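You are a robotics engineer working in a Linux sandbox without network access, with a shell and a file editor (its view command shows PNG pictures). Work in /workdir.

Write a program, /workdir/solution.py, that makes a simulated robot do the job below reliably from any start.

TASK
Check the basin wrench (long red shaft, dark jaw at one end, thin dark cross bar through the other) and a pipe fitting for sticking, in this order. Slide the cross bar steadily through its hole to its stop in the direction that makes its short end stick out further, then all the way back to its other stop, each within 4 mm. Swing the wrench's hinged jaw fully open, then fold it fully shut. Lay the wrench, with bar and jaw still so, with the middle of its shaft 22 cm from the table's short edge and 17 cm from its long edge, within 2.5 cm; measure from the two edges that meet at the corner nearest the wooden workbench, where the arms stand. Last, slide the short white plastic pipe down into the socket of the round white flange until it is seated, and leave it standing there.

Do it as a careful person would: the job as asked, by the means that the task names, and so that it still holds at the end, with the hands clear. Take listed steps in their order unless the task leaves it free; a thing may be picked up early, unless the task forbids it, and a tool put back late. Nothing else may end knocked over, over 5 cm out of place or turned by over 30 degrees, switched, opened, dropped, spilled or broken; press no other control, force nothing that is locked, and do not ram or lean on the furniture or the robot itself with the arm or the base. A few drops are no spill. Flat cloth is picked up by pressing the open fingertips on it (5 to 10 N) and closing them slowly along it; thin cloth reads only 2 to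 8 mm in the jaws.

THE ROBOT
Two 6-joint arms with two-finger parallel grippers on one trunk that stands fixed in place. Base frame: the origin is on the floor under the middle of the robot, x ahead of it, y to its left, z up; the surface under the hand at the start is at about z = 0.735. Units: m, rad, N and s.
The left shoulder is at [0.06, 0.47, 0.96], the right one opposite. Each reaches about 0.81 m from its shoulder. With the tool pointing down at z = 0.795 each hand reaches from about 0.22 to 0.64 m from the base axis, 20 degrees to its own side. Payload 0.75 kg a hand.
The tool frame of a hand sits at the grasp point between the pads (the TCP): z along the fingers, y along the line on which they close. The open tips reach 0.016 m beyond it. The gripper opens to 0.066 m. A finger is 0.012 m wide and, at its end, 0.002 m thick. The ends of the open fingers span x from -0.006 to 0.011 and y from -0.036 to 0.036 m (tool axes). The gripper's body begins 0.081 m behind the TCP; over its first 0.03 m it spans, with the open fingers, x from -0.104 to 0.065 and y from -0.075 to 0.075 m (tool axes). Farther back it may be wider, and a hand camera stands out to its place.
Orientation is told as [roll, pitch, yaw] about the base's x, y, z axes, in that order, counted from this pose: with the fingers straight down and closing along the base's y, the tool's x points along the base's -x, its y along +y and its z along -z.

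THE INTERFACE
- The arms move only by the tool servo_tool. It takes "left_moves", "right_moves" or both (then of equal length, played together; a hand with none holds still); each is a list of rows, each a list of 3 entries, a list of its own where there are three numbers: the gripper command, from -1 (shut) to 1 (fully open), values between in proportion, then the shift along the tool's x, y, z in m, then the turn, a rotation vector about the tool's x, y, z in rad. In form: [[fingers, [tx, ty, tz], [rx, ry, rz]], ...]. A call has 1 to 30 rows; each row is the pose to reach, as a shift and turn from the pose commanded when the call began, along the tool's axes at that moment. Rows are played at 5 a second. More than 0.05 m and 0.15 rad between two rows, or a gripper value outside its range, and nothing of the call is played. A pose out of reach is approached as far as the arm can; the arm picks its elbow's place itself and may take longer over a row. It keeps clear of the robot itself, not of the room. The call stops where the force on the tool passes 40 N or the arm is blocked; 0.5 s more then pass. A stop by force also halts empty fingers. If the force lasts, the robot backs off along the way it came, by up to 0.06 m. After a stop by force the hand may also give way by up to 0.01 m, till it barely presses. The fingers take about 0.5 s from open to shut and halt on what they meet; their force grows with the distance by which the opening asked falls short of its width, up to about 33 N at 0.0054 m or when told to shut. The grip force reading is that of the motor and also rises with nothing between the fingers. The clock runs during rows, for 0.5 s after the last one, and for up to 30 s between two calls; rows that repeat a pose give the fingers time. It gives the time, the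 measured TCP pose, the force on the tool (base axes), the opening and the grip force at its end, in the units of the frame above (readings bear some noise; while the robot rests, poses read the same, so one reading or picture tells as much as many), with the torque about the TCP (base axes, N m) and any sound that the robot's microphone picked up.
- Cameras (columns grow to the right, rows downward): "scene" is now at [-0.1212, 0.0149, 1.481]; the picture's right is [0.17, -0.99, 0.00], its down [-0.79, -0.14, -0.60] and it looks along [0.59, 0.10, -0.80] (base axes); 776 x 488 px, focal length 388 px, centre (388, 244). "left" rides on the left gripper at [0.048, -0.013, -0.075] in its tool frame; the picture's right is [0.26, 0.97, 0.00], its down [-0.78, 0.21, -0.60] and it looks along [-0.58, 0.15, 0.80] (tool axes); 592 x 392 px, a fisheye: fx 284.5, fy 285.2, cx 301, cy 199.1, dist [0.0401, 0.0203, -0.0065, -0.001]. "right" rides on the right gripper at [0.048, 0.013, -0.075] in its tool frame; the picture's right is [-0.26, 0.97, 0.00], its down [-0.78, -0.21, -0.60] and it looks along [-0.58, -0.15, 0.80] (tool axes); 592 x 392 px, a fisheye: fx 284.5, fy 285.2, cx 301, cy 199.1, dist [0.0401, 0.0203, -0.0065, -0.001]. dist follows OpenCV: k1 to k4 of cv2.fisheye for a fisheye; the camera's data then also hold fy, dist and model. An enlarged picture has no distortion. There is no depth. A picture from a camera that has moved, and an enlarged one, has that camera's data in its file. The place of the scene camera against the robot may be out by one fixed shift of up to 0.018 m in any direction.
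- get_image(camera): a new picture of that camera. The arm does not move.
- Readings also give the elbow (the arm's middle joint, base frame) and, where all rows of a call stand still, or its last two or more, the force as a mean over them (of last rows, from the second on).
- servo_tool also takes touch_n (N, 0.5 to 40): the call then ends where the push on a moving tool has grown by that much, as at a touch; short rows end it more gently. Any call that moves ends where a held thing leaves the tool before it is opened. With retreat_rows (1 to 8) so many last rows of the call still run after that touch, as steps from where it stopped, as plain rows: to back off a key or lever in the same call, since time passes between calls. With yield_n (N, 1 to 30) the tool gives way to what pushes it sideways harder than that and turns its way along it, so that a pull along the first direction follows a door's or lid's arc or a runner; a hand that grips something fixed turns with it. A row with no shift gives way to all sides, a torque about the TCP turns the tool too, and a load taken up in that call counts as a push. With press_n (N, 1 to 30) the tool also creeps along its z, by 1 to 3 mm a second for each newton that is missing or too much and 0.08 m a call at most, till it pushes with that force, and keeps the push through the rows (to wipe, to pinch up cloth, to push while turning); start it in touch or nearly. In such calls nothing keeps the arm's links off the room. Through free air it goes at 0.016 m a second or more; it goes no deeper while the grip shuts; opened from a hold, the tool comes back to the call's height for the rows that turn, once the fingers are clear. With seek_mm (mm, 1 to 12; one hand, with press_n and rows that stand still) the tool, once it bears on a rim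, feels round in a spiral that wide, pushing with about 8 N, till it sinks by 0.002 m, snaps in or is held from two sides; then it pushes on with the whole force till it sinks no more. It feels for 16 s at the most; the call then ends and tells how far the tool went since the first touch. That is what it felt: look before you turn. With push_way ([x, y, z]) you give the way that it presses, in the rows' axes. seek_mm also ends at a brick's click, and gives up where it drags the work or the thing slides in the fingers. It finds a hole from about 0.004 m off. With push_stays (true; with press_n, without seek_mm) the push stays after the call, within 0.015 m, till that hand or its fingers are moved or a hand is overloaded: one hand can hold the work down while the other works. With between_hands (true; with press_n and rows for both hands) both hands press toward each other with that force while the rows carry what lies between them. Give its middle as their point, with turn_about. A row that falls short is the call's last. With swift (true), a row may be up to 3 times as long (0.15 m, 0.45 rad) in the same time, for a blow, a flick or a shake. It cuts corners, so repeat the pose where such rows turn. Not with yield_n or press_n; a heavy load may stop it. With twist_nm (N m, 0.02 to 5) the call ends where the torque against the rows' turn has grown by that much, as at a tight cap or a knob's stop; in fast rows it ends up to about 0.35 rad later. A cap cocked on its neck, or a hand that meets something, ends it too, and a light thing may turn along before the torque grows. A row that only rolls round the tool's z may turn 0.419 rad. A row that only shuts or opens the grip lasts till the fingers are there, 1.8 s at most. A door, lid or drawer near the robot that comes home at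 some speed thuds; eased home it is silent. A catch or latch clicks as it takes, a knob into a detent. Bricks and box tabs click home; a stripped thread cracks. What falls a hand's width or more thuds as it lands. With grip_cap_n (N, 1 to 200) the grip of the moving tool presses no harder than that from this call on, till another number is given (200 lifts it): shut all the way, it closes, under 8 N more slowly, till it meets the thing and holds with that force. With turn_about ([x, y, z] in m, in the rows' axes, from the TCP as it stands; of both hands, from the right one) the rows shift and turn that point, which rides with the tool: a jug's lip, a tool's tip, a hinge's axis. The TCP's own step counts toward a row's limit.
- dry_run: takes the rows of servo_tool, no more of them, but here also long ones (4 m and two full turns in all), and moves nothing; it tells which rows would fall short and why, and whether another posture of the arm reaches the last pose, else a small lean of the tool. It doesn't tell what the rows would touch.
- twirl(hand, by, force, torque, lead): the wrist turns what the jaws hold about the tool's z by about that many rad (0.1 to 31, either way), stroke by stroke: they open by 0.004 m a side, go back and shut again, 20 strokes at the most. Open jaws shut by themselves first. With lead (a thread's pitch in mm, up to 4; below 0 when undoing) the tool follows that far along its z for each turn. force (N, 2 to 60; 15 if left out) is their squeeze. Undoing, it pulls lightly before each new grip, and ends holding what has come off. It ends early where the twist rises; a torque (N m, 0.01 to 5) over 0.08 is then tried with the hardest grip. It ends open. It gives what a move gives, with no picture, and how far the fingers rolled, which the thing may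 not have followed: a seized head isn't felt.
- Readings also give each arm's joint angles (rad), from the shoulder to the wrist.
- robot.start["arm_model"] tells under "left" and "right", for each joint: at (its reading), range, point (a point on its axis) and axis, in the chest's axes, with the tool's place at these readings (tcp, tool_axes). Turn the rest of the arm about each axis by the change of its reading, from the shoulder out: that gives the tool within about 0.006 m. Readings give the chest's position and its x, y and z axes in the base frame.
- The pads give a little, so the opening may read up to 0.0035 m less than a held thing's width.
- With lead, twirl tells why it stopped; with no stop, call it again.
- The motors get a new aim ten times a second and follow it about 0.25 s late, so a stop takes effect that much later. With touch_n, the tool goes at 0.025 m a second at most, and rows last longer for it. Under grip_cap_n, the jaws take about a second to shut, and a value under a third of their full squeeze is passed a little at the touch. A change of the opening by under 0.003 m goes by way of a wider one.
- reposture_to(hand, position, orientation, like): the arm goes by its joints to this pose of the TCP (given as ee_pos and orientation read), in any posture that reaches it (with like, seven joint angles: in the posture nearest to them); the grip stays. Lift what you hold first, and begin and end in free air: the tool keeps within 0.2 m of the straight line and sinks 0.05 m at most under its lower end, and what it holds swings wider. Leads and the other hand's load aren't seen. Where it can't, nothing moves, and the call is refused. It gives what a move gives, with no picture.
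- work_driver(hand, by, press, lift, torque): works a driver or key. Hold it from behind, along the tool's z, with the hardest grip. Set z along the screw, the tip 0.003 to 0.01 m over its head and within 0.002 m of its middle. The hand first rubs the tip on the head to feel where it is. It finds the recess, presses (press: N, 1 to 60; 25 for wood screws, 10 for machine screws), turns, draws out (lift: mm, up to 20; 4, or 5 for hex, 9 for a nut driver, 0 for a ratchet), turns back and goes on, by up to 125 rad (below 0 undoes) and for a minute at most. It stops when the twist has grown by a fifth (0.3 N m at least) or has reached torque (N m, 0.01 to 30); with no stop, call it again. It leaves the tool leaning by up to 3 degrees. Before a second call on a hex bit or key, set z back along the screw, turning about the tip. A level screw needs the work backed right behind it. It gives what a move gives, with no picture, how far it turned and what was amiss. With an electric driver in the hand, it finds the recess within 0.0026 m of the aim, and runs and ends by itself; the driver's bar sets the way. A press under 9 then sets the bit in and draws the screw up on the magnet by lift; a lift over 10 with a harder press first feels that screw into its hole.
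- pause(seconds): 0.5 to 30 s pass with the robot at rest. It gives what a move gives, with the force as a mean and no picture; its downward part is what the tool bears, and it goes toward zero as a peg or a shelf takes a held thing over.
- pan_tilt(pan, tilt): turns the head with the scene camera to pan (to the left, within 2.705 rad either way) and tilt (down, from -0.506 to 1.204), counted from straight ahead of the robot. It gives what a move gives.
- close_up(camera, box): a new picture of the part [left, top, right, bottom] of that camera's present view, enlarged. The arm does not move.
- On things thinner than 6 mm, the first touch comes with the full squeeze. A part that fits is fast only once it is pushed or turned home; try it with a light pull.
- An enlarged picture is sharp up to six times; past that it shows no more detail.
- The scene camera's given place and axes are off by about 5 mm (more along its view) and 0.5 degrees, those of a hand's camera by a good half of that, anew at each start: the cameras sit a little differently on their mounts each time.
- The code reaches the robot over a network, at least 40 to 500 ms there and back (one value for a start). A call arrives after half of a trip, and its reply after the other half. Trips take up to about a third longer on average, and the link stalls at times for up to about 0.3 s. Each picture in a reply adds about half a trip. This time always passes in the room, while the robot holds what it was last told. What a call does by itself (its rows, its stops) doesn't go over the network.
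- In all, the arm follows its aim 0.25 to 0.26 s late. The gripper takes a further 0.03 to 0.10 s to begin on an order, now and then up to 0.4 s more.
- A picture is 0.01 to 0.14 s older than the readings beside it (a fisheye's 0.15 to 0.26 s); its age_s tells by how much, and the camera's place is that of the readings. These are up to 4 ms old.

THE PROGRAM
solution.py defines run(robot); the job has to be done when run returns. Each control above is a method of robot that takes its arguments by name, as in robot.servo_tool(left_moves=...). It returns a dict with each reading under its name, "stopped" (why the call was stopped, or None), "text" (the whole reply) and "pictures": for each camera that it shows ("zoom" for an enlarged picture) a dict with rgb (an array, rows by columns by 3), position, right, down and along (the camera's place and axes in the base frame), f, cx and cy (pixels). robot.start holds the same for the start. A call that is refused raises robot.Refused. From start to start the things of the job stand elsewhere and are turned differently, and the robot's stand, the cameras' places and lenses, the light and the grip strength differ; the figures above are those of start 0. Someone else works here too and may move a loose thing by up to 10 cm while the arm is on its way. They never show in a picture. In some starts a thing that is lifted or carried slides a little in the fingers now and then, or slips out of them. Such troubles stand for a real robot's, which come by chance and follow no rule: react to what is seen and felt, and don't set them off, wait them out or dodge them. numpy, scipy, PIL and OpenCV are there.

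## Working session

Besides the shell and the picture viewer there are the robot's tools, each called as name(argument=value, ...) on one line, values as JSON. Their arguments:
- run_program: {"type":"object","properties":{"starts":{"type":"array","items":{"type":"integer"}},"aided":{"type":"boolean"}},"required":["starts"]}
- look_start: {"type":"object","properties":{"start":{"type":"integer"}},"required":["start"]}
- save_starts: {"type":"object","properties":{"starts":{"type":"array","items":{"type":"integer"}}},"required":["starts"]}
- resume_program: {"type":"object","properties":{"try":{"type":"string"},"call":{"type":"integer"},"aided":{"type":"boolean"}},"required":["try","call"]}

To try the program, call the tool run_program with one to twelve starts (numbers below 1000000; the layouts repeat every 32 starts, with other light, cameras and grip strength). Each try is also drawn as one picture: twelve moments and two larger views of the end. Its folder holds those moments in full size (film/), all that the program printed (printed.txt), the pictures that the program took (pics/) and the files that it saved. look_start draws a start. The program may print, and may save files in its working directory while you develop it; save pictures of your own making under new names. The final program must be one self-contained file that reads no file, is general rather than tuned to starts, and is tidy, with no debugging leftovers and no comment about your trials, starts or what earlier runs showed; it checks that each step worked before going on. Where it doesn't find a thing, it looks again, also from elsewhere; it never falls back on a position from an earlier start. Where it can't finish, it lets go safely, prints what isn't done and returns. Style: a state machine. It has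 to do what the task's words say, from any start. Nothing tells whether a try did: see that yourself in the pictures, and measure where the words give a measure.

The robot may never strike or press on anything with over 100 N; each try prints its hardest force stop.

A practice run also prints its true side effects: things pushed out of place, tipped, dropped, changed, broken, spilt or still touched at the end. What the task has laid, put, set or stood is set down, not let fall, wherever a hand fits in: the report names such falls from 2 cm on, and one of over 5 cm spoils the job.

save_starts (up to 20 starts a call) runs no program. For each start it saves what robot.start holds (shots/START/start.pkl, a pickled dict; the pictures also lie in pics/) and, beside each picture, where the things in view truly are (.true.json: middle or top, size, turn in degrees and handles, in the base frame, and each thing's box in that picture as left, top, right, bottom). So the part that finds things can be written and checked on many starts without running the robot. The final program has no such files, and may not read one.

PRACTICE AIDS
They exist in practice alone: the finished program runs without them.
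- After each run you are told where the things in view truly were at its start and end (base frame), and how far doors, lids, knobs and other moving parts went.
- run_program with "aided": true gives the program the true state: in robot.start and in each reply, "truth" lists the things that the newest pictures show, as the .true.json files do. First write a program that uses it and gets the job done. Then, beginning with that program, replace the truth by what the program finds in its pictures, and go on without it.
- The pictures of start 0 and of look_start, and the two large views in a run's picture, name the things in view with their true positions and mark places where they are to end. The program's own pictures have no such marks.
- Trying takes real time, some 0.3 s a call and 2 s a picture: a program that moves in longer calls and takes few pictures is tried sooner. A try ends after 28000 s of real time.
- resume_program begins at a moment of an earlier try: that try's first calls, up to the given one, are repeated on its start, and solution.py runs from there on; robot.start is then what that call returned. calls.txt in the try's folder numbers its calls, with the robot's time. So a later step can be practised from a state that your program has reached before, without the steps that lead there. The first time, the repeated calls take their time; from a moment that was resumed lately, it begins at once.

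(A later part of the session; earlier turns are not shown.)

```bash
cd /workdir && cat src/d_things.py src/b_fit.py
```

```text
# ---------------------------------------------------------------- the things

class Chart:
    """A view as seen from above, to try a thing at all places of a square at once."""

    def __init__(self, view, thing, middle, radius):
        self.view, self.thing, self.middle = view, thing, np.array(middle[:2])
        self.n, self.pad = int(radius / thing.cell), int(thing.size / thing.cell) + 4
        self.layers, self.answers = {}, {}

    def layer(self, level):
        if level not in self.layers:
            rgb, shown = self.view.from_above(self.middle, self.n + self.pad, self.thing.cell, TABLE + 0.008 * level + 0.001)
            features = edge_features(rgb)
            slopes = [cv2.Sobel(features, cv2.CV_32F, dx, 1 - dx) / 8 for dx in (1, 0)]
            self.layers[level] = shown, *slopes, self.thing.paint(cv2.blur(rgb, (3, 3)), self.view.white)
        return self.layers[level]

    def answer(self, level, kind, way):
        """Where there is an edge of this kind that faces this way; with no kind, where the colour suits."""
        if (level, kind, way) not in self.answers:
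            shown, gx, gy, value = self.layer(level)
            if kind is not None:
                gx, gy = gx[..., kind], gy[..., kind]
                slope = gx ** 2 + gy ** 2 + 1e-6
                facing = -(gx * np.cos(way * np.pi / 12) + gy * np.sin(way * np.pi / 12)) / np.sqrt(slope)
                value = (facing if kind == PALE else np.maximum(facing, 0)) ** 10 * slope / (1 + slope)
            self.answers[level, kind, way] = np.dstack([value * shown, shown]).astype(np.float32)
        return self.answers[level, kind, way]

    def tally(self, points, kinds=None, angles=0.0):
        """The mean answer at these points, for each shift of them; it fades where too few of them are in view."""
        size = 2 * self.n + 1
        cells = np.clip(np.round((points[:, :2] - self.middle) / self.thing.cell).astype(int) + self.pad, 0, 2 * self.pad)
        levels = np.round((points[:, 2] - TABLE) / 0.008).astype(int)
        ways = np.round(angles * 12 / np.pi).astype(int) % 24
        total = np.zeros((size, size, 2), np.float32)
        for r, c, *key in np.broadcast(cells[:, 1], cells[:, 0], levels, kinds, ways):
            total += self.answer(*key)[r:r + size, c:c + size]
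        return total[..., 0] / np.maximum(total[..., 1], max(0.55 * total[self.n, self.n, 1], 0.2 * len(points)))


class Thing:
    """A thing that lies flat; x holds its x, y, z and yaw, and whatever else of it can move."""

    cell = 0.002
    reaches = (0.006, 0.003, 0.002, 0.001)
    period = 2 * np.pi
    weight = 0.0

    def __init__(self):
        self.x = np.array(self.rest, float)
        self.placed = False
        self.misses = []

    def poses(self, x):
        return [flat_frame(*x[:4])] * len(self.bodies)

    @property
    def pose(self):
        return flat_frame(*self.x[:4])

    def paint(self, rgb, white):
        """How well colours suit the thing, from 0 to 1."""
        L = np.log(rgb + 6.0) - np.log(white + 6.0)
        return np.clip((L.mean(-1) + 1.5) / 0.5, 0, 1) * np.clip((0.55 - np.ptp(L, axis=-1)) / 0.2, 0, 1)

    def likeness(self, chart, poses):
        """How much each place of a chart looks like the thing, from 0 to 1."""
        view = chart.view
        samples = outline(view, self.bodies, poses)
        samples = samples[::1 + len(samples) // 130]
        points = placed(samples, poses)
        along = view.hit(view.project(placed(samples, poses, 0.001)), points[:, 2]) - points
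        edges = chart.tally(points, samples[:, 7].astype(int), np.arctan2(along[:, 0], -along[:, 1]))
        return edges * chart.tally(apply(poses[0], self.core)) ** 2

    def search(self, view, middle, radius, swing=np.pi, count=4, allowed=None):
        """Rough places within a square where a picture looks like the thing, the best first, each with its likeness."""
        chart = Chart(view, self, middle, radius)
        step = 1.6 * self.cell / self.size
        n = int(min(swing, self.period / 2) / step + 0.5)
        yaws = self.x[3] + np.arange(-n, n + 1) * step
        s = np.arange(-chart.n, chart.n + 1) * self.cell
        places = np.dstack(np.meshgrid(middle[0] + s, middle[1] + s))
        best, turns = np.zeros((2, len(s), len(s)))
        for yaw in yaws:
            score = self.likeness(chart, self.poses(np.r_[middle[:2], self.x[2], yaw, self.x[4:]]))
            turns[score > best] = yaw
            best = np.maximum(best, score)
        if allowed is not None:
            best *= allowed(places, turns)
        found = []
        for _ in range(count):
            r, c = np.unravel_index(best.argmax(), best.shape)
            found.append((best[r, c], np.r_[places[r, c], self.x[2], turns[r, c], self.x[4:]]))
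            cv2.circle(best, (int(c), int(r)), 2 if radius < 0.05 else 6, 0, -1)
        return found

    def fit(self, views, guess, reaches=None):
        return Fit(views, self.bodies, self.poses, guess, self.spread, reaches or self.reaches)

    def merit(self, view, fit):
        return fit.support()

    def sightings(self, views, *square, **options):
        """Fits to the views from the places that a search of the first one gives, the best first, each with its score."""
        found = [(likeness, self.fit(views, x)) for likeness, x in self.search(views[0], *square, **options) if likeness > 0.02]
        return sorted(((likeness * self.merit(views[0], fit), fit) for likeness, fit in found), key=first_of, reverse=True)

    def adopt(self, views, fit):
        self.x = fit.x

    def track(self, views):
        """Looks for the thing near its last place. Tells whether it is there."""
        keep('track', views, name=self.name, x=self.x, radius=0.025)  # dev
        found = self.sightings(views, self.x, 0.025, 0.25) + self.sightings(views, self.x, 0.005, 0.03, count=1)
        fits = [(self.merit(views[0], fit), fit) for score, fit in found if score > 0.45 * self.least_score]
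        merit, fit = max(fits, key=first_of, default=(0, None))
        log('   track', self.name, [(round(float(score), 2), round(float(fit.support()), 2), ((fit.x - self.x)[:4] * 1000).round().tolist()) for score, fit in sorted(found, key=lambda f: -f[1].support())[:1]])  # dev
        if merit > self.least_support:
            self.adopt(views, fit)
        return merit > self.least_support

    def in_depth(self, views, radius):
        """Its place, with the height, as views from several sides have it; None if they don't show it."""
        fits = []
        for height in (0, -0.005, 0.005):
            trial = copy.copy(self)
            trial.x = np.r_[self.x[:2], self.x[2] + height, self.x[3:]]
            fits += [Fit(views, self.bodies, self.poses, fit.x, np.r_[self.spread[:2], 0.005, self.spread[3:]], self.reaches)
                     for _, fit in trial.sightings(views, trial.x, radius, 0.12, count=2)[:1]]
        best = max(fits, key=Fit.support, default=None)
        log('   depth', [(round(float(f.support()), 2), round((f.x[2] - self.x[2]) * 1000, 1)) for f in fits])  # dev
        return best.x if best and best.support() > self.least_support else None

    def lost_in_glare(self, view):
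        points = apply(self.pose, self.core)
        return view.glare(view.project(points[view.shows(points)])).sum() > 0.8 * len(points)

    def missed(self):
        self.misses.append(self.x)
        self.placed = not self.refuted(self.x)

    def refuted(self, x):
        """Whether a hand has twice failed to find it there."""
        return sum(norm(x[:2] - miss[:2]) < 0.02 for miss in self.misses) > 1

    def discs(self, x=None, top=True):
        """The room that it takes, as rows of x, y, the height of its top or bottom, and a radius."""
        poses = self.poses(self.x if x is None else x)
        return np.vstack([np.c_[apply(T, d[:, :3])[:, :2], TABLE + d[:, 2] * top, d[:, 3]] for T, d in zip(poses, self.room)])


def spots(a, b, height, radius, n=1):
    return np.c_[np.linspace(a, b, n), np.full(n, height), np.full(n, radius)]


SLIDE, ANGLE = 4, 5
SHAFT_RADIUS = 0.0088
BAR_TRAVEL = 0.030
BAR_LINE = np.array([[-0.1210, -0.0218], [-0.1231, -0.0064], [-0.1238, 0.0166], [-0.1248, 0.0346],
                     [-0.1277, 0.0546], [-0.1341, 0.0766], [-0.1432, 0.1002]])
CAP_LENGTH = 0.0047
JAW_TRAVEL = np.radians(60)
JAW_PIVOT = np.array([0.1408, 0.0039, 0.001])


def wrench_bodies():
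    line = np.c_[BAR_LINE, np.full(len(BAR_LINE), -0.001)]
    shaft = [(rod([-0.14, 0, -0.001], [0.126, 0, 0.001], SHAFT_RADIUS), RED, 0.003),
             (prism([(0.125, -0.0082), (0.1396, -0.0082), (0.1396, 0.0082), (0.125, 0.0082)], -0.01, 0.012), DARK, 0.0015)]
    bar = [(rod(a, b, 0.0043, 16), DARK, 0.002) for a, b in zip(line, line[1:])]
    bar.append((rod(line[0], line[0] + CAP_LENGTH * unit(line[0] - line[1]), 0.0063, 24), DARK, 0.001))
    back = [(0.0008, 0.0122), (0.0109, 0.0082), (0.0121, -0.0307), (0.0026, -0.0399), (0.0002, -0.029)]
    hook = [(0.0026, -0.0399), (-0.0131, -0.0352), (-0.0142, -0.0196), (0.0002, -0.018)]
    jaw = [(prism(part, -0.0087, 0.0087), DARK, 0.0015) for part in (back, hook)]
    return [shaft, bar, jaw]


class Wrench(Thing):
    """Origin in the shaft's middle, x toward the jaw, y toward the bar's long end; the bar slides and the jaw turns."""

    name = 'basin wrench'
    size = 0.19
    cell = 0.003
    weight = 5.0
    rest = (0, 0, TABLE + 0.009, 0, 0.01, 0)
    spread = (0.01, 0.01, 0, 0.04, 0.01, 0.1)
    bodies = wrench_bodies()
    head = [bodies[0], [], bodies[2] + [(ring([0.0005, -0.0009, 0.0122], Z, 0.0039, 24), BRIGHT, 0.0007, Z)]]
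    core = np.linspace([-0.13, 0, 0], [0.12, 0, 0], 26)
    room = [spots((-0.133, 0), (0.135, 0), 0.02, 0.01, 24),
            np.vstack([spots(a, b, 0.014, 0.006, 3)[:2] for a, b in zip(BAR_LINE, BAR_LINE[1:])] + [spots(BAR_LINE[-1], 0, 0.014, 0.006)]),
            spots((0.002, 0.002), (-0.001, -0.026), 0.02, 0.014, 3)]
    least_score, least_support = 0.26, 0.4
    seen = None

    def merit(self, view, fit):
        """The shaft alone fits anywhere along itself, so the bar or the jaw must fit too."""
        return min(fit.support(), max(fit.support(1), fit.support(2)) - 0.04)

    def refined(self, views, fit):
        """The best fit with the bar and the jaw tried all along their ways. The shadow under the bar's cap passes for the cap,
        so a fit one cap further out wins if it is nearly as good."""
        for body, j, travel, low in ((1, SLIDE, BAR_TRAVEL, -0.25), (2, ANGLE, JAW_TRAVEL, -0.12)):
            if fit.support(body) > 0:
                starts = [np.where(np.arange(6) == j, value, fit.x) for value in np.linspace(0, travel, 5)]
                fit = max([fit] + [self.fit(views, x) for x in starts], key=lambda f: f.support() * (low < f.x[j] / travel < 1.12))
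        further = self.fit(views, fit.x + CAP_LENGTH * (np.arange(6) == SLIDE), (0.0015, 0.001))
        return further if further.support() > fit.support() - 0.045 or fit.x[SLIDE] < -CAP_LENGTH / 2 else fit

    def head_fit(self, views, x):
        """A fit to the head alone, whose bright rivet pins the hinge. In the whole, an error of length passes for a turn of the jaw."""
        starts = [np.r_[apply(flat_frame(*x[:4]), X * along), x[3:5], x[5] + along * swing]
                  for along in np.arange(-2, 3) * 0.002 for swing in (-30, 30)]
        return max((Fit(views, self.head, self.poses, start, (0.004, 0.004, 0, 0.01, 0, 0.1), FINE_REACHES[1:]) for start in starts),
                   key=lambda fit: fit.support(2))

    def adopt(self, views, fit):
        """A part that is not seen well stays as it was."""
        fit = self.refined(views, fit)
        head = self.head_fit(views, fit.x) if fit.support(2) > 0 else fit
        cap = apply(self.poses(fit.x)[1], [*BAR_LINE[0], 0])
        self.seen = {SLIDE: fit.support(1) > 0.5 and fit.doubt[SLIDE] < 0.001 and any(view.shows(cap) for view in views),
                     ANGLE: head.support(2) > 0.55 and head.doubt[ANGLE] < 0.02}
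        log('   parts', [round(float(fit.support(b)), 2) for b in range(3)], (fit.doubt * 1000).round(1), 'slide', round(fit.x[4] * 1000, 1), 'jaw', round(np.degrees(fit.x[5]), 1), round(np.degrees(head.x[5]), 1), round(float(head.support(2)), 2))  # dev
        self.x = np.where([self.seen.get(j, True) for j in range(6)], np.r_[fit.x[:ANGLE], head.x[ANGLE]], self.x)

    def poses(self, x):
        T = flat_frame(*x[:4])
        return [T, T @ frame(p=-Y * x[4]), T @ frame(turn(Z * x[5]), JAW_PIVOT)]

    def paint(self, rgb, white):
        L = np.log(rgb + 6.0) - np.log(white + 6.0)
        return np.clip((L[..., 0] - L[..., 1] - 0.15) / 0.25, 0, 1)


PIPE_LENGTH, PIPE_RADIUS = 0.110, 0.01065
PIPE_RIMS = (PIPE_RADIUS, PALE), (0.0079, DARK)
PIPE_SKIN = np.vstack([ring(X * x * PIPE_LENGTH, X, PIPE_RADIUS, 12) for x in np.linspace(-0.5, 0.5, 9)])


class Pipe(Thing):
    """Origin in its middle, x along it."""

    name = 'white pipe'
    size = 0.09
    period = np.pi
    rest = (0, 0, TABLE + PIPE_RADIUS, 0)
    spread = (0.01, 0.01, 0, 0.08)
    bodies = [[(rod(-X * PIPE_LENGTH / 2, X * PIPE_LENGTH / 2, PIPE_RADIUS), PALE, 0.002)]
              + [(ring(way * PIPE_LENGTH / 2, X, radius), kind, 0.0015, way) for way in (X, -X) for radius, kind in PIPE_RIMS]]
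    core = np.array([(x, y, 0) for x in np.linspace(-0.04, 0.04, 7) for y in (-0.007, 0, 0.007)])
    room = [spots((-0.046, 0), (0.046, 0), 2 * PIPE_RADIUS, 0.012, 9)]
    least_score, least_support = 0.19, 0.62
    halo = np.array([(x, y, 0) for x in np.linspace(-0.05, 0.05, 6) for y in (-0.03, -0.02, 0.02, 0.03)])
    beyond = np.array([(x, y, 0) for x in (0.068, 0.075, 0.082) for y in (-0.012, -0.006, 0, 0.006, 0.012)])

    def likeness(self, chart, poses):
        """Its shading runs along it, and stops at its ends."""
        grain, *ends = (chart.tally(apply(poses[0], points), PALE, yaw_of(poses[0]) + np.pi / 2)
                        for points in (self.core, self.beyond, -self.beyond))
        return super().likeness(chart, poses) * chart.tally(apply(poses[0], self.halo)) * grain * (1 - 0.8 * ends[0]) * (1 - 0.8 * ends[1])

    def fit(self, views, guess):
        """The best fit from places across it, for its shadow may pass for a part of it, and then along it, for its ends are faint."""
        def best(guess, shifts, reaches):
            starts = [np.r_[apply(flat_frame(*guess), shift), guess[3]] for shift in shifts]
            return max((Thing.fit(self, views, x, reaches) for x in starts), key=lambda fit: self.merit(views[0], fit))

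        across = best(guess, np.outer([0, -0.011, 0.011], Y), self.reaches)
        return best(across.x, np.outer([0, -1, 1, -2, 2, -3, 3, -4, 4], X * 0.003), self.reaches[2:])

    def merit(self, view, fit):
        """Its shading runs smoothly round it, unless a hand's shadow lies on it; another thing within the outline makes a step."""
        if view.joints is not None:
            return fit.support()
        T, s = flat_frame(*fit.x), np.linspace(-0.8, 0.8, 17)
        across = unit(np.cross(T[:3, 0], view.eye - T[:3, 3])) * PIPE_RADIUS
        points = apply(T, np.outer(np.linspace(-0.045, 0.045, 13), X))[:, None] + np.outer(s, across)
        uv, whole = view.project(points).astype(np.float32), view.shows(points).all(1)
        if whole.sum() < 3:
            return 0.0
        light = cv2.remap(view.features[..., BRIGHT], uv[..., 0], uv[..., 1], cv2.INTER_LINEAR)[whole]
        roughness = np.median(np.polyfit(s, light.T, 3, full=True)[1]) / len(s)
        return fit.support() / (1 + (roughness / 1.8) ** 2)


PLATE_RADIUS, PLATE_TOP = 0.045, 0.006
BOSS_RADIUS, BOSS_TOP, BORE_RADIUS = 0.0164, 0.032, 0.0116


class Flange(Thing):
    """Origin under its middle."""

    name = 'flange'
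    size = 0.05
    period = 0.0
    rest = (0, 0, TABLE, 0)
    spread = (0.01, 0.01, 0, 0)
    bodies = [[(ring(Z * PLATE_TOP, Z, PLATE_RADIUS, 48), PALE, 0.003, Z)],
              [(rod(Z * PLATE_TOP, Z * BOSS_TOP, BOSS_RADIUS), PALE, 0.002),
               (ring(Z * BOSS_TOP, Z, BOSS_RADIUS), PALE, 0.002, Z),
               (ring(Z * BOSS_TOP, Z, BORE_RADIUS), PALE, 0.001, Z)]]
    core = ring(Z * PLATE_TOP, Z, 0.036, 16)
    room = [spots((0, 0), 0, PLATE_TOP, PLATE_RADIUS), spots((0, 0), 0, BOSS_TOP, BOSS_RADIUS)]
    least_score, least_support = 0.3, 0.55


STANDING = Flange.bodies + [[(rod(Z * BOSS_TOP, Z * (PLATE_TOP + PIPE_LENGTH), PIPE_RADIUS), PALE, 0.004)]
                            + [(ring(Z * (PLATE_TOP + PIPE_LENGTH), Z, radius), kind, 0.001, Z) for radius, kind in PIPE_RIMS]]
STANDING_SPREAD = (0.01, 0.01, 0.005, 0.015, 0.015)


def standing_poses(x):
    """The flange at x[:2], and the pipe in it, x[2] above its seat and leaning by x[3:]."""
    T = flat_frame(x[0], x[1], TABLE, 0)
    return [T, T, T @ frame(turn([x[3], x[4], 0]), Z * x[2])]


TABLE_HALF = np.array([0.61, 0.30])
TABLE_CORNERS = np.array([[1, 1], [-1, 1], [-1, -1], [1, -1]])


class Table(Thing):
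    """Origin in the middle of its top, x along its long edges."""

    name = 'table'
    size = 0.7
    cell = 0.014
    period = np.pi
    reaches = (0.04, 0.02, 0.01, 0.005)
    rest = (0, 0, TABLE, 0)
    spread = (0.03, 0.03, 0, 0.05)
    bodies = [[(np.vstack([ring([*(c * (TABLE_HALF - 0.055)), z], Z, r) for c in TABLE_CORNERS
                           for z, r in ((0, 0.045), (-0.003, 0.052), (-0.01, 0.055))]), BRIGHT, 0.008)]]
    core = np.array([(x, y, 0) for x in np.linspace(-0.56, 0.56, 9) for y in np.linspace(-0.26, 0.26, 5)])

    def paint(self, rgb, white):
        """Anything but the brownish floor may be the table or lie on it."""
        L = np.log(rgb + 6.0) - np.log(white + 6.0)
        return 1 - np.clip((L[..., 0] - L[..., 2] - 0.15) / 0.1, 0, 1) * (L.mean(-1) > -1.2)

    def inside(self, points):
        """How far points lie within its edges."""
        local = (np.asarray(points)[..., :2] - self.x[:2]) @ self.pose[:2, :2]
        return (TABLE_HALF - np.abs(local)).min(-1)


# ---------------------------------------------------------------- fitting models to pictures

RED, DARK, PALE, BRIGHT = range(4)
FINE_REACHES = (0.004, 0.002, 0.001, 0.0005)


def edge_features(rgb, keenness=1.0):
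    """Redness, darkness, faint and plain brightness, each in units of a clear edge's slope."""
    L = np.log(cv2.GaussianBlur(rgb.astype(np.float32), (0, 0), 1.0) + 6)
    light = L.mean(2)
    return np.dstack([(L[..., 0] - L[..., 1]) / 0.06, -light / 0.025, keenness * light / 0.006, light / 0.05])


def depth_in(hull, points):
    """How far 2D points lie inside a convex polygon (negative outside)."""
    e = unit(np.roll(hull, -1, 0) - hull)
    d = points[:, None] - hull
    return (e[:, 0] * d[..., 1] - e[:, 1] * d[..., 0]).min(1)


def along_polygon(corners, step):
    sides = np.roll(corners, -1, 0) - corners
    ends = np.r_[0, np.cumsum(norm(sides))]
    s = np.arange(step / 2, ends[-1], step)
    i = np.searchsorted(ends, s, 'right') - 1
    tangents = unit(sides[i])
    return corners[i] + tangents * (s - ends[i])[:, None], tangents


def outline(view, bodies, poses):
    """Edge points as rows of body, point, tangent (in the body's frame) and kind.

    A body is a list of convex parts: corners, kind, spacing of edge points and, for a mere rim, the way it faces.
    Solid parts hide each other; a rim is hidden by later bodies alone."""
    hulls = []
    for b, (parts, T) in enumerate(zip(bodies, poses)):
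        for corners, kind, step, *facing in parts:
            world = apply(T, corners)
            if facing and unit(view.eye - world[0]) @ T[:3, :3] @ facing[0] < 0.15:
                continue
            uv = view.project(world)
            i = cv2.convexHull(uv.astype(np.float32), returnPoints=False).ravel()
            if len(i) > 2:
                hulls.append((b, corners[i], uv[i], kind, step, not facing))
    rows = [np.zeros((0, 8))]
    for n, (b, corners, _, kind, step, solid) in enumerate(hulls):
        points, tangents = along_polygon(corners, step)
        uv = view.project(apply(poses[b], points))
        ok = np.ones(len(uv), bool)
        for m, other in enumerate(hulls):
            if m != n and other[5] and (solid or other[0] > b):
                ok &= depth_in(other[2], uv) < -0.05
        rows.append(np.c_[np.full(len(uv), b), points, tangents, np.full(len(uv), kind)][ok])
    return np.vstack(rows)


def placed(samples, poses, ahead=0.0):
    world = np.empty((len(samples), 3))
    for b, T in enumerate(poses):
        mine = samples[:, 0] == b
        world[mine] = apply(T, samples[mine, 1:4] + ahead * samples[mine, 4:7])
    return world


def find_edges(view, samples, poses, reach):
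    """For each edge point: pixel, normal, pixels per metre, and the offsets and strengths of nearby edges."""
    world = placed(samples, poses)
    uv = view.project(world)
    tangent = view.project(placed(samples, poses, 0.001)) - uv
    normal = unit(np.c_[tangent[:, 1], -tangent[:, 0]])
    scale = view.f / view.local(world)[:, 2]
    span = int(np.clip(reach * np.median(scale), 4, 90))
    steps = np.arange(-span - 5, span + 6)
    kind = samples[:, 7].astype(int)
    if view.features is None:
        view.features = edge_features(view.rgb)
    profile = 0
    for k in np.linspace(-1, 1, 7):
        mid = uv + tangent * k * np.where(kind == RED, 4.0, 0.8)[:, None]
        q = (mid[:, None] + steps[:, None] * normal[:, None]).astype(np.float32)
        strip = cv2.remap(view.features, q[..., 0], q[..., 1], cv2.INTER_LINEAR, borderMode=cv2.BORDER_REPLICATE)
        profile = profile + strip[np.arange(len(uv)), :, kind] / 7
    slope = (profile[:, :-2] - profile[:, 2:]) / 2
    sharp = slope - cv2.filter2D(slope, -1, np.array([[0.5, 0, 0, 0, 0, 0, 0, 0, 0.5]]), borderType=cv2.BORDER_REPLICATE)
    slope = np.where((kind == PALE)[:, None], np.clip(sharp * np.sign(slope), 0, 2 * np.abs(slope)), slope)[:, 3:-3]
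    a, b, c = slope[:, :-2], slope[:, 1:-1], slope[:, 2:]
    peak = (b > a) & (b >= c) & (b > 0.3)
    strength = np.where(peak, b * b / (1 + b * b), 0)
    offset = steps[5:-5] + np.where(peak, 0.5 * (a - c) / np.minimum(a - 2 * b + c, -1e-6), 0)
    best = np.argsort(-strength, 1)[:, :6]
    return uv, normal, scale, np.take_along_axis(offset, best, 1), np.take_along_axis(strength, best, 1)


class Fit:
    """Moves a model till its outline lies on the pictures' edges.

    poses_of(x) gives the bodies' poses; spread tells how far each part of x may be from the guess."""

    def __init__(self, views, bodies, poses_of, guess, spread, reaches=(0.008, 0.004, 0.002)):
        guess, spread = np.array(guess, float), np.array(spread, float)
        free = np.flatnonzero(spread > 0)
        prior = np.diag(spread[free] ** -2.0)
        self.x, self.doubt = guess.copy(), spread.copy()
        self.samples, self.hit, self.glare = np.zeros((0, 8)), np.zeros(0), np.zeros(0)
        for reach in reaches:
            poses = poses_of(self.x)
            moved = [poses_of(self.x + 1e-5 * (np.arange(len(guess)) == j)) for j in free]
            rows = []
            marks = []  # dev
            for view in views:
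                samples = outline(view, bodies, poses)
                samples = samples[view.shows(placed(samples, poses))]
                if len(samples):
                    uv, normal, scale, offset, strength = find_edges(view, samples, poses, reach)
                    J = np.stack([((view.project(placed(samples, m)) - uv) * normal).sum(1) / 1e-5 for m in moved], 1)
                    rows.append((J, offset, strength, scale, samples, view.glare(uv)))
                    marks.append(np.c_[np.full(len(uv), views.index(view)), uv, normal])  # dev
            if not rows:
                return
            J, offset, strength, scale, self.samples, self.glare = (np.concatenate(c) for c in zip(*rows))
            self.marks = np.concatenate(marks)  # dev
            dx = np.zeros(len(free))
            for s in np.geomspace(reach / 2, max(reach / 10, 0.0002), 14):
                sigma = np.maximum(s * scale, 0.8)
                w = strength * np.exp(-0.5 * ((offset - (J @ dx)[:, None]) / sigma[:, None]) ** 2)
                w *= (0.3 / sigma ** 2 / (w.sum(1) + 0.15))[:, None]
                A = prior + J.T @ (J * w.sum(1)[:, None])
                dx = np.linalg.solve(A, J.T @ (w * offset).sum(1) + prior @ (guess - self.x)[free])
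            self.x[free] += dx
            self.doubt[free] = np.sqrt(np.diag(np.linalg.inv(A)))
            near = np.abs(offset - (J @ dx)[:, None]) < np.maximum(0.0007 * scale, 1.5)[:, None]
            self.hit = (strength * near).max(1)

    def support(self, body=None, least=12):
        """The share of a body's outline that lies on edges; 0 if too little of it is in view. What is lost in glare counts for little."""
        mine = np.ones(len(self.hit), bool) if body is None else self.samples[:, 0] == body
        count = (1 - 0.75 * self.glare * (1 - self.hit))[mine].sum()
        return self.hit[mine].sum() / max(count, least) if mine.sum() >= least / 2 else 0.0
```

```bash
cd /workdir && tools/sum.sh 068_start436 | cut -c1-220 | tail -120; ls runs/068_start436; cat tools/dev.py src/z_dev.py
```

```text
#### 068_start436
== survey W 415,80,745 y46 t0 | 0.008 | 0.2 | P 396,-102,746 y132 t0 | F 476,-46,751 y-156 t0
== slide_bar_out W 415,80,745 y46 t0 | 0.008 | 0.2 | P 396,-102,746 y132 t0 | F 476,-46,751 y-156 t0
room 8.16 1.3 [0.38140336 0.09176218 0.744      0.80879012 0.00809699 0.00751645]
plan basin wrench 0 1.08 left [48. 51. 69.  0. 60. 93.]
plan basin wrench 1 0.06 right [61. 50. 70.  0. 59. 98.]
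== slide_bar_back W 381,99,745 y48 t0 | 0.03 | -0.0 | P 396,-102,746 y132 t0 | F 476,-46,751 y-156 t0
plan basin wrench 1 0.09 right [57. 50. 72.  0. 59. 93.]
== swing_jaw W 383,105,745 y48 t0 | 0.0001 | 0.0 | P 467,-159,746 y131 t19 | F 476,-46,751 y-156 t0
plan basin wrench 2 0.09 left [34. 50. 72.  0. 59. -9.]
== lay_wrench W 384,104,745 y48 t0 | 0.0001 | 0.0 | P 467,-159,746 y131 t19 | F 476,-46,751 y-156 t0
berth 1.92 [ 0. -8.] 13.0
plan basin wrench 0 0.4 left [ 55.  46.  81. -17.  57. 111.]
== check_wrench W 415,30,745 y13 t0 | 0.0001 | -0.0 | P 467,-159,746 y131 t19 | F 476,-46,751 y-156 t0
== survey W 415,30,745 y13 t0 | 0.0001 | -0.0 | P 467,-159,746 y131 t19 | F 476,-46,751 y-156 t0
== seat_pipe W 415,30,745 y13 t0 | 0.0001 | -0.0 | P 467,-159,746 y131 t19 | F 476,-46,751 y-156 t0
plan white pipe 0 0.48 right [ 51.  52.  73. -35.  65. 117.]
== find_socket W 415,30,745 y13 t0 | 0.0001 | -0.0 | P 505,-36,846 y-160 t123 | F 476,-46,751 y-156 t0
== enter_socket W 415,30,745 y13 t0 | 0.0001 | -0.0 | P 504,-38,840 y-161 t123 | F 476,-46,751 y-156 t0
== push_home W 415,30,745 y13 t0 | 0.0001 | -0.0 | P 492,-38,808 y-160 t110 | F 476,-46,751 y-156 t0
== check_all W 415,30,745 y13 t0 | 0.0001 | -0.0 | P 472,22,745 y-168 t91 | F 469,-47,751 y-155 t0
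Trouble: the pipe is not seated
== survey W 415,30,745 y13 t0 | 0.0001 | -0.0 | P 472,22,745 y-168 t91 | F 469,-47,751 y-155 t0
== seat_pipe W 415,30,745 y13 t0 | 0.0001 | -0.0 | P 472,22,745 y-168 t91 | F 469,-47,751 y-155 t0
plan white pipe 0 6.2 right [ 58.  53.  75. -55.  28.  93.]
Trouble: the fingers came down on something
== survey W 416,30,745 y13 t0 | 0.0001 | -0.0 | P 472,22,745 y-168 t91 | F 469,-47,751 y-155 t0
== seat_pipe W 416,30,745 y13 t0 | 0.0001 | -0.0 | P 472,22,745 y-168 t91 | F 469,-47,751 y-155 t0
plan white pipe 0 6.8 right [ 58.  53.  75. -55.  28.  93.]
Trouble: the fingers came down on something
== survey W 416,30,745 y13 t0 | 0.0001 | -0.0 | P 472,22,745 y-168 t91 | F 469,-47,751 y-155 t0
== seat_pipe W 416,30,745 y13 t0 | 0.0001 | -0.0 | P 472,22,745 y-168 t91 | F 469,-47,751 y-155 t0
plan white pipe 0 6.86 right [ 56.  58.  65. -46.  30.  82.]
Trouble: the fingers came down on something
== survey W 417,30,745 y13 t0 | 0.0001 | -0.0 | P 472,22,745 y-168 t91 | F 469,-47,751 y-155 t0
== seat_pipe W 417,30,745 y13 t0 | 0.0001 | -0.0 | P 472,22,745 y-168 t91 | F 469,-47,751 y-155 t0
plan white pipe 0 5.48 right [51. 53. 67.  4. 36. 39.]
Trouble: the fingers came down on something
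== survey W 417,30,745 y13 t0 | 0.0001 | -0.0 | P 472,22,745 y-168 t91 | F 469,-47,751 y-155 t0
== seat_pipe W 417,30,745 y13 t0 | 0.0001 | -0.0 | P 472,22,745 y-168 t91 | F 469,-47,751 y-155 t0
plan white pipe 0 7.4 right [ 58.  53.  75. -55.  28.  93.]
Trouble: the fingers came down on something
== survey W 417,30,745 y13 t0 | 0.0001 | -0.0 | P 472,22,745 y-168 t91 | F 469,-48,751 y-154 t0
== seat_pipe W 417,30,745 y13 t0 | 0.0001 | -0.0 | P 472,22,745 y-168 t91 | F 469,-48,751 y-154 t0
plan white pipe 0 7.46 right [ 56.  58.  65. -46.  30.  82.]
Trouble: the fingers came down on something
== survey W 418,30,745 y13 t0 | 0.0001 | -0.0 | P 472,22,745 y-168 t91 | F 469,-48,751 y-154 t0
== give_up W 418,30,745 y13 t0 | 0.0001 | -0.0 | P 472,22,745 y-168 t91 | F 469,-48,751 y-154 t0
Not done: seat the pipe in the flange
calls.txt
ck_050_survey.pkl
ck_056_slide_bar_out.pkl
ck_087_slide_bar_back.pkl
ck_101_swing_jaw.pkl
ck_118_lay_wrench.pkl
ck_136_check_wrench.pkl
ck_138_survey.pkl
ck_145_seat_pipe.pkl
ck_156_find_socket.pkl
ck_158_enter_socket.pkl
ck_163_push_home.pkl
ck_172_check_all.pkl
ck_175_survey.pkl
ck_183_seat_pipe.pkl
ck_195_survey.pkl
ck_203_seat_pipe.pkl
ck_215_survey.pkl
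ck_223_seat_pipe.pkl
ck_235_survey.pkl
ck_243_seat_pipe.pkl
ck_255_survey.pkl
ck_263_seat_pipe.pkl
ck_275_survey.pkl
ck_283_seat_pipe.pkl
ck_295_survey.pkl
ck_303_seat_pipe.pkl
film
film.png
log.pkl
out.txt
pics
printed.txt
solution.py
trace.txt
import sys, glob, json, os
for _f in sorted(glob.glob(os.environ.get('SRC','/workdir/src')+'/[a-z]_*.py')): exec(compile(''.join('\n' if l.endswith('# final\n') else l for l in open(_f)), _f, 'exec'))
def save(path, im): cv2.imwrite(path, np.ascontiguousarray(np.clip(im,0,255).astype(np.uint8)[..., ::-1]) if im.ndim == 3 else im)
def grid(ims, cols, w=None):
    if w: ims = [cv2.resize(i, (w, int(i.shape[0]*w/i.shape[1])), interpolation=cv2.INTER_AREA) for i in ims]
    H = max(i.shape[0] for i in ims); W = max(i.shape[1] for i in ims); rows = (len(ims)+cols-1)//cols
    out = np.zeros((H*rows, W*cols, 3), np.uint8)
    for k, i in enumerate(ims):
        if i.ndim == 2: i = np.dstack([i]*3)
        out[k//cols*H:k//cols*H+i.shape[0], k%cols*W:k%cols*W+i.shape[1]] = i
    return out
def load_view(path):
    d = json.load(open(path[:-4]+'.json')); d['rgb'] = cv2.imread(path)[..., ::-1].copy(); return View(d)
def ortho(view, T, xr, yr, res):
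    xs = np.arange(xr[0], xr[1], res); ys = np.arange(yr[1], yr[0], -res); A, B = np.meshgrid(xs, ys)
    uv = view.project(apply(T, np.dstack([A, B, 0*A]))).astype(np.float32)
    return cv2.remap(view.rgb, uv[..., 0], uv[..., 1], cv2.INTER_CUBIC)
def marks(view, fit, v=0, scale=1):
    im = cv2.resize(view.rgb, None, fx=scale, fy=scale, interpolation=cv2.INTER_CUBIC)
    for m, h in zip(fit.marks, fit.hit):
        if m[0] == v: cv2.circle(im, tuple(((m[1:3]+0.5)*scale*8-4).astype(int).tolist()), 8, (0, 255, 0) if h > 0.4 else (0, 80, 255), -1, cv2.LINE_AA, 3)
    return im
def crop(im, uv, m=20, size=400):
    lo = uv.min(0)-m; hi = uv.max(0)+m; c = (lo+hi)/2; s = (hi-lo).max()
    M = np.array([[size/s, 0, size/2-c[0]*size/s], [0, size/s, size/2-c[1]*size/s]])
    return cv2.warpAffine(im, M, (size, size), flags=cv2.INTER_CUBIC)
def views_of(run, key='views'):
    D = pickle.load(open(f'/workdir/runs/{run}/log.pkl','rb')); out = []
    for d in D[key]:
        v = View.__new__(View); v.__dict__.update(d); v.white = whiteness(v.rgb); out.append(v)
    return out, D

_PICS = {}
def records(run, kind=None, name=None):
    """Kept records of a run, with their views loaded."""
    run = sorted(glob.glob(f'/workdir/runs/{run}*'))[0]
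    out = []
    if run not in _PICS:
        _PICS[run] = [(p, json.load(open(p[:-4] + '.json'))) for p in sorted(glob.glob(run + '/pics/*zoom.png'))]
    for r in pickle.load(open(run + '/log.pkl', 'rb')):
        if (kind and r['kind'] != kind) or (name and r.get('name') != name): continue
        views = []
        for m in r['views']:
            v = View.__new__(View); v.__dict__.update(m); v.features = None; v.rgb = None
            for p, j in _PICS[run]:
                if abs(j['f'] - m['f']) < 0.2 and norm(np.array(j['position']) - m['told'][:3, 3]) < 0.0003 and norm(np.array(j['along']) - m['told'][:3, 2]) < 0.002:
                    rgb = cv2.imread(p)[..., ::-1].copy()
                    if int(rgb.astype(np.int64).sum()) == m['sum']: v.rgb, v.path = rgb, p; break
            if v.rgb is None: continue
            if m['blind'] is not None: v.blind = np.unpackbits(m['blind'])[:v.rgb[..., 0].size].reshape(v.rgb.shape[:2]) > 0
            views.append(v)
        out.append({**r, 'views': views, 'run': os.path.basename(run)})
    return out
import pickle
np.set_printoptions(suppress=True, linewidth=200)
import builtins
def log(*a):
    if OUT: builtins.print(*a, file=OUT[0], flush=True)
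    else: builtins.print(*a)
def print(*a, **kw):
    builtins.print(*a, **kw)
    if OUT: log(*a)
OUT = []
def truth(reply, name):
    for t in reply.get('truth', []):
        if t['name'] == name: return t
class Spy:
    def __init__(s, robot): s.r = robot; s.start = robot.start; s.Refused = robot.Refused; s.n = 0; s.last = robot.start; s.f = open('trace.txt', 'w'); OUT[:] = [open('out.txt', 'w')]
    def __getattr__(s, name):
        def call(**kw):
            r = getattr(s.r, name)(**kw); s.n += 1; s.last = r; report(s)
            side = 'left' if 'left_moves' in kw or kw.get('hand') == 'left' else 'right'
            opts = {k: (np.degrees(v).round().astype(int).tolist() if k == 'like' else v) for k, v in kw.items() if not k.endswith('_moves') and k not in ('position', 'orientation')}
            extra = [l for l in r['text'].split('\n') if not l.startswith(('t:', 'left_', 'right_', 'chest', 'head', 'left joints', 'right joints'))]
            s.f.write(f"{s.n} {name} {opts} t={r.get('t')} " + (f"{side} p={r[side+'_ee_pos']} o={r[side+'_orientation']} F={r[side+'_force']} T={r[side+'_ft_torque']} w={r[side+'_grip_width']} g={r[side+'_grasp_force']} " if 'left_ee_pos' in r else '') + ' | '.join(extra)[:400] + '\n'); s.f.flush()
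            return r
        return call
def state(reply):
    w, b, j = (truth(reply, n) for n in ('basin wrench', 'wrench cross bar', 'wrench jaw'))
    return f"W {w and (w['centre'], w['yaw'], w['tilt'])} bar {b and b['now']} jaw {j and j['now']}"

SEEN = {}
KEPT = []
def report(robot):
    for t in robot.last.get('truth', []): SEEN[t['name']] = t
    if not SEEN: return ''
    now = {t['name'] for t in robot.last.get('truth', [])}
    def g(n, f): return (f(SEEN[n]) + ('' if n in now else '?')) if n in SEEN else '-'
    pose = lambda t: '%d,%d,%d y%d t%d' % (*[round(c * 1000) for c in t['centre']], t['yaw'], t['tilt'])
    return ' | '.join(['W ' + g('basin wrench', pose), g('wrench cross bar', lambda t: str(t['now'])), g('wrench jaw', lambda t: str(t['now'])),
                       'P ' + g('white pipe stub', pose), 'F ' + g('socket flange', pose)])
def meta(view):
    d = {k: v for k, v in view.__dict__.items() if k not in ('rgb', 'features', 'blind')}
    d['blind'] = None if view.blind is None else np.packbits(view.blind)
    d['sum'] = int(view.rgb.astype(np.int64).sum())
    return d
def keep(kind, views, **kw):
    KEPT.append({'kind': kind, 'views': [meta(v) for v in views], 'truth': copy.deepcopy(SEEN), **copy.deepcopy(kw)})
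def save_kept():
    pickle.dump(KEPT, open('log.pkl', 'wb'))
import os
class Pk(pickle.Pickler):
    def persistent_id(s, o):
        if isinstance(o, Spy): return 'robot'
        if isinstance(o, type) and globals().get(o.__name__) is o and o.__module__ == Job.__module__: return 'c:' + o.__name__
class Unpk(pickle.Unpickler):
    def persistent_load(s, p): return s.robot if p == 'robot' else globals()[p[2:]]
def checkpoint(job, name, **kw):
    if 'truth' not in job.robot.start or name in ('set_up', 'calibrate', 'recover'): return
    job.bench.whole.features = None
    with open('ck_%03d_%s.pkl' % (job.robot.n, name), 'wb') as f:
        Pk(f).dump({'job': job, 'name': name, 'n': job.robot.n, 'start': job.robot.start, 'seen': SEEN, **kw})
def restore(robot, path):
    u = Unpk(open(path, 'rb')); u.robot = robot; D = u.load()
    robot.n, robot.start = D['n'], D['start']; SEEN.update(D['seen'])
    return D
```

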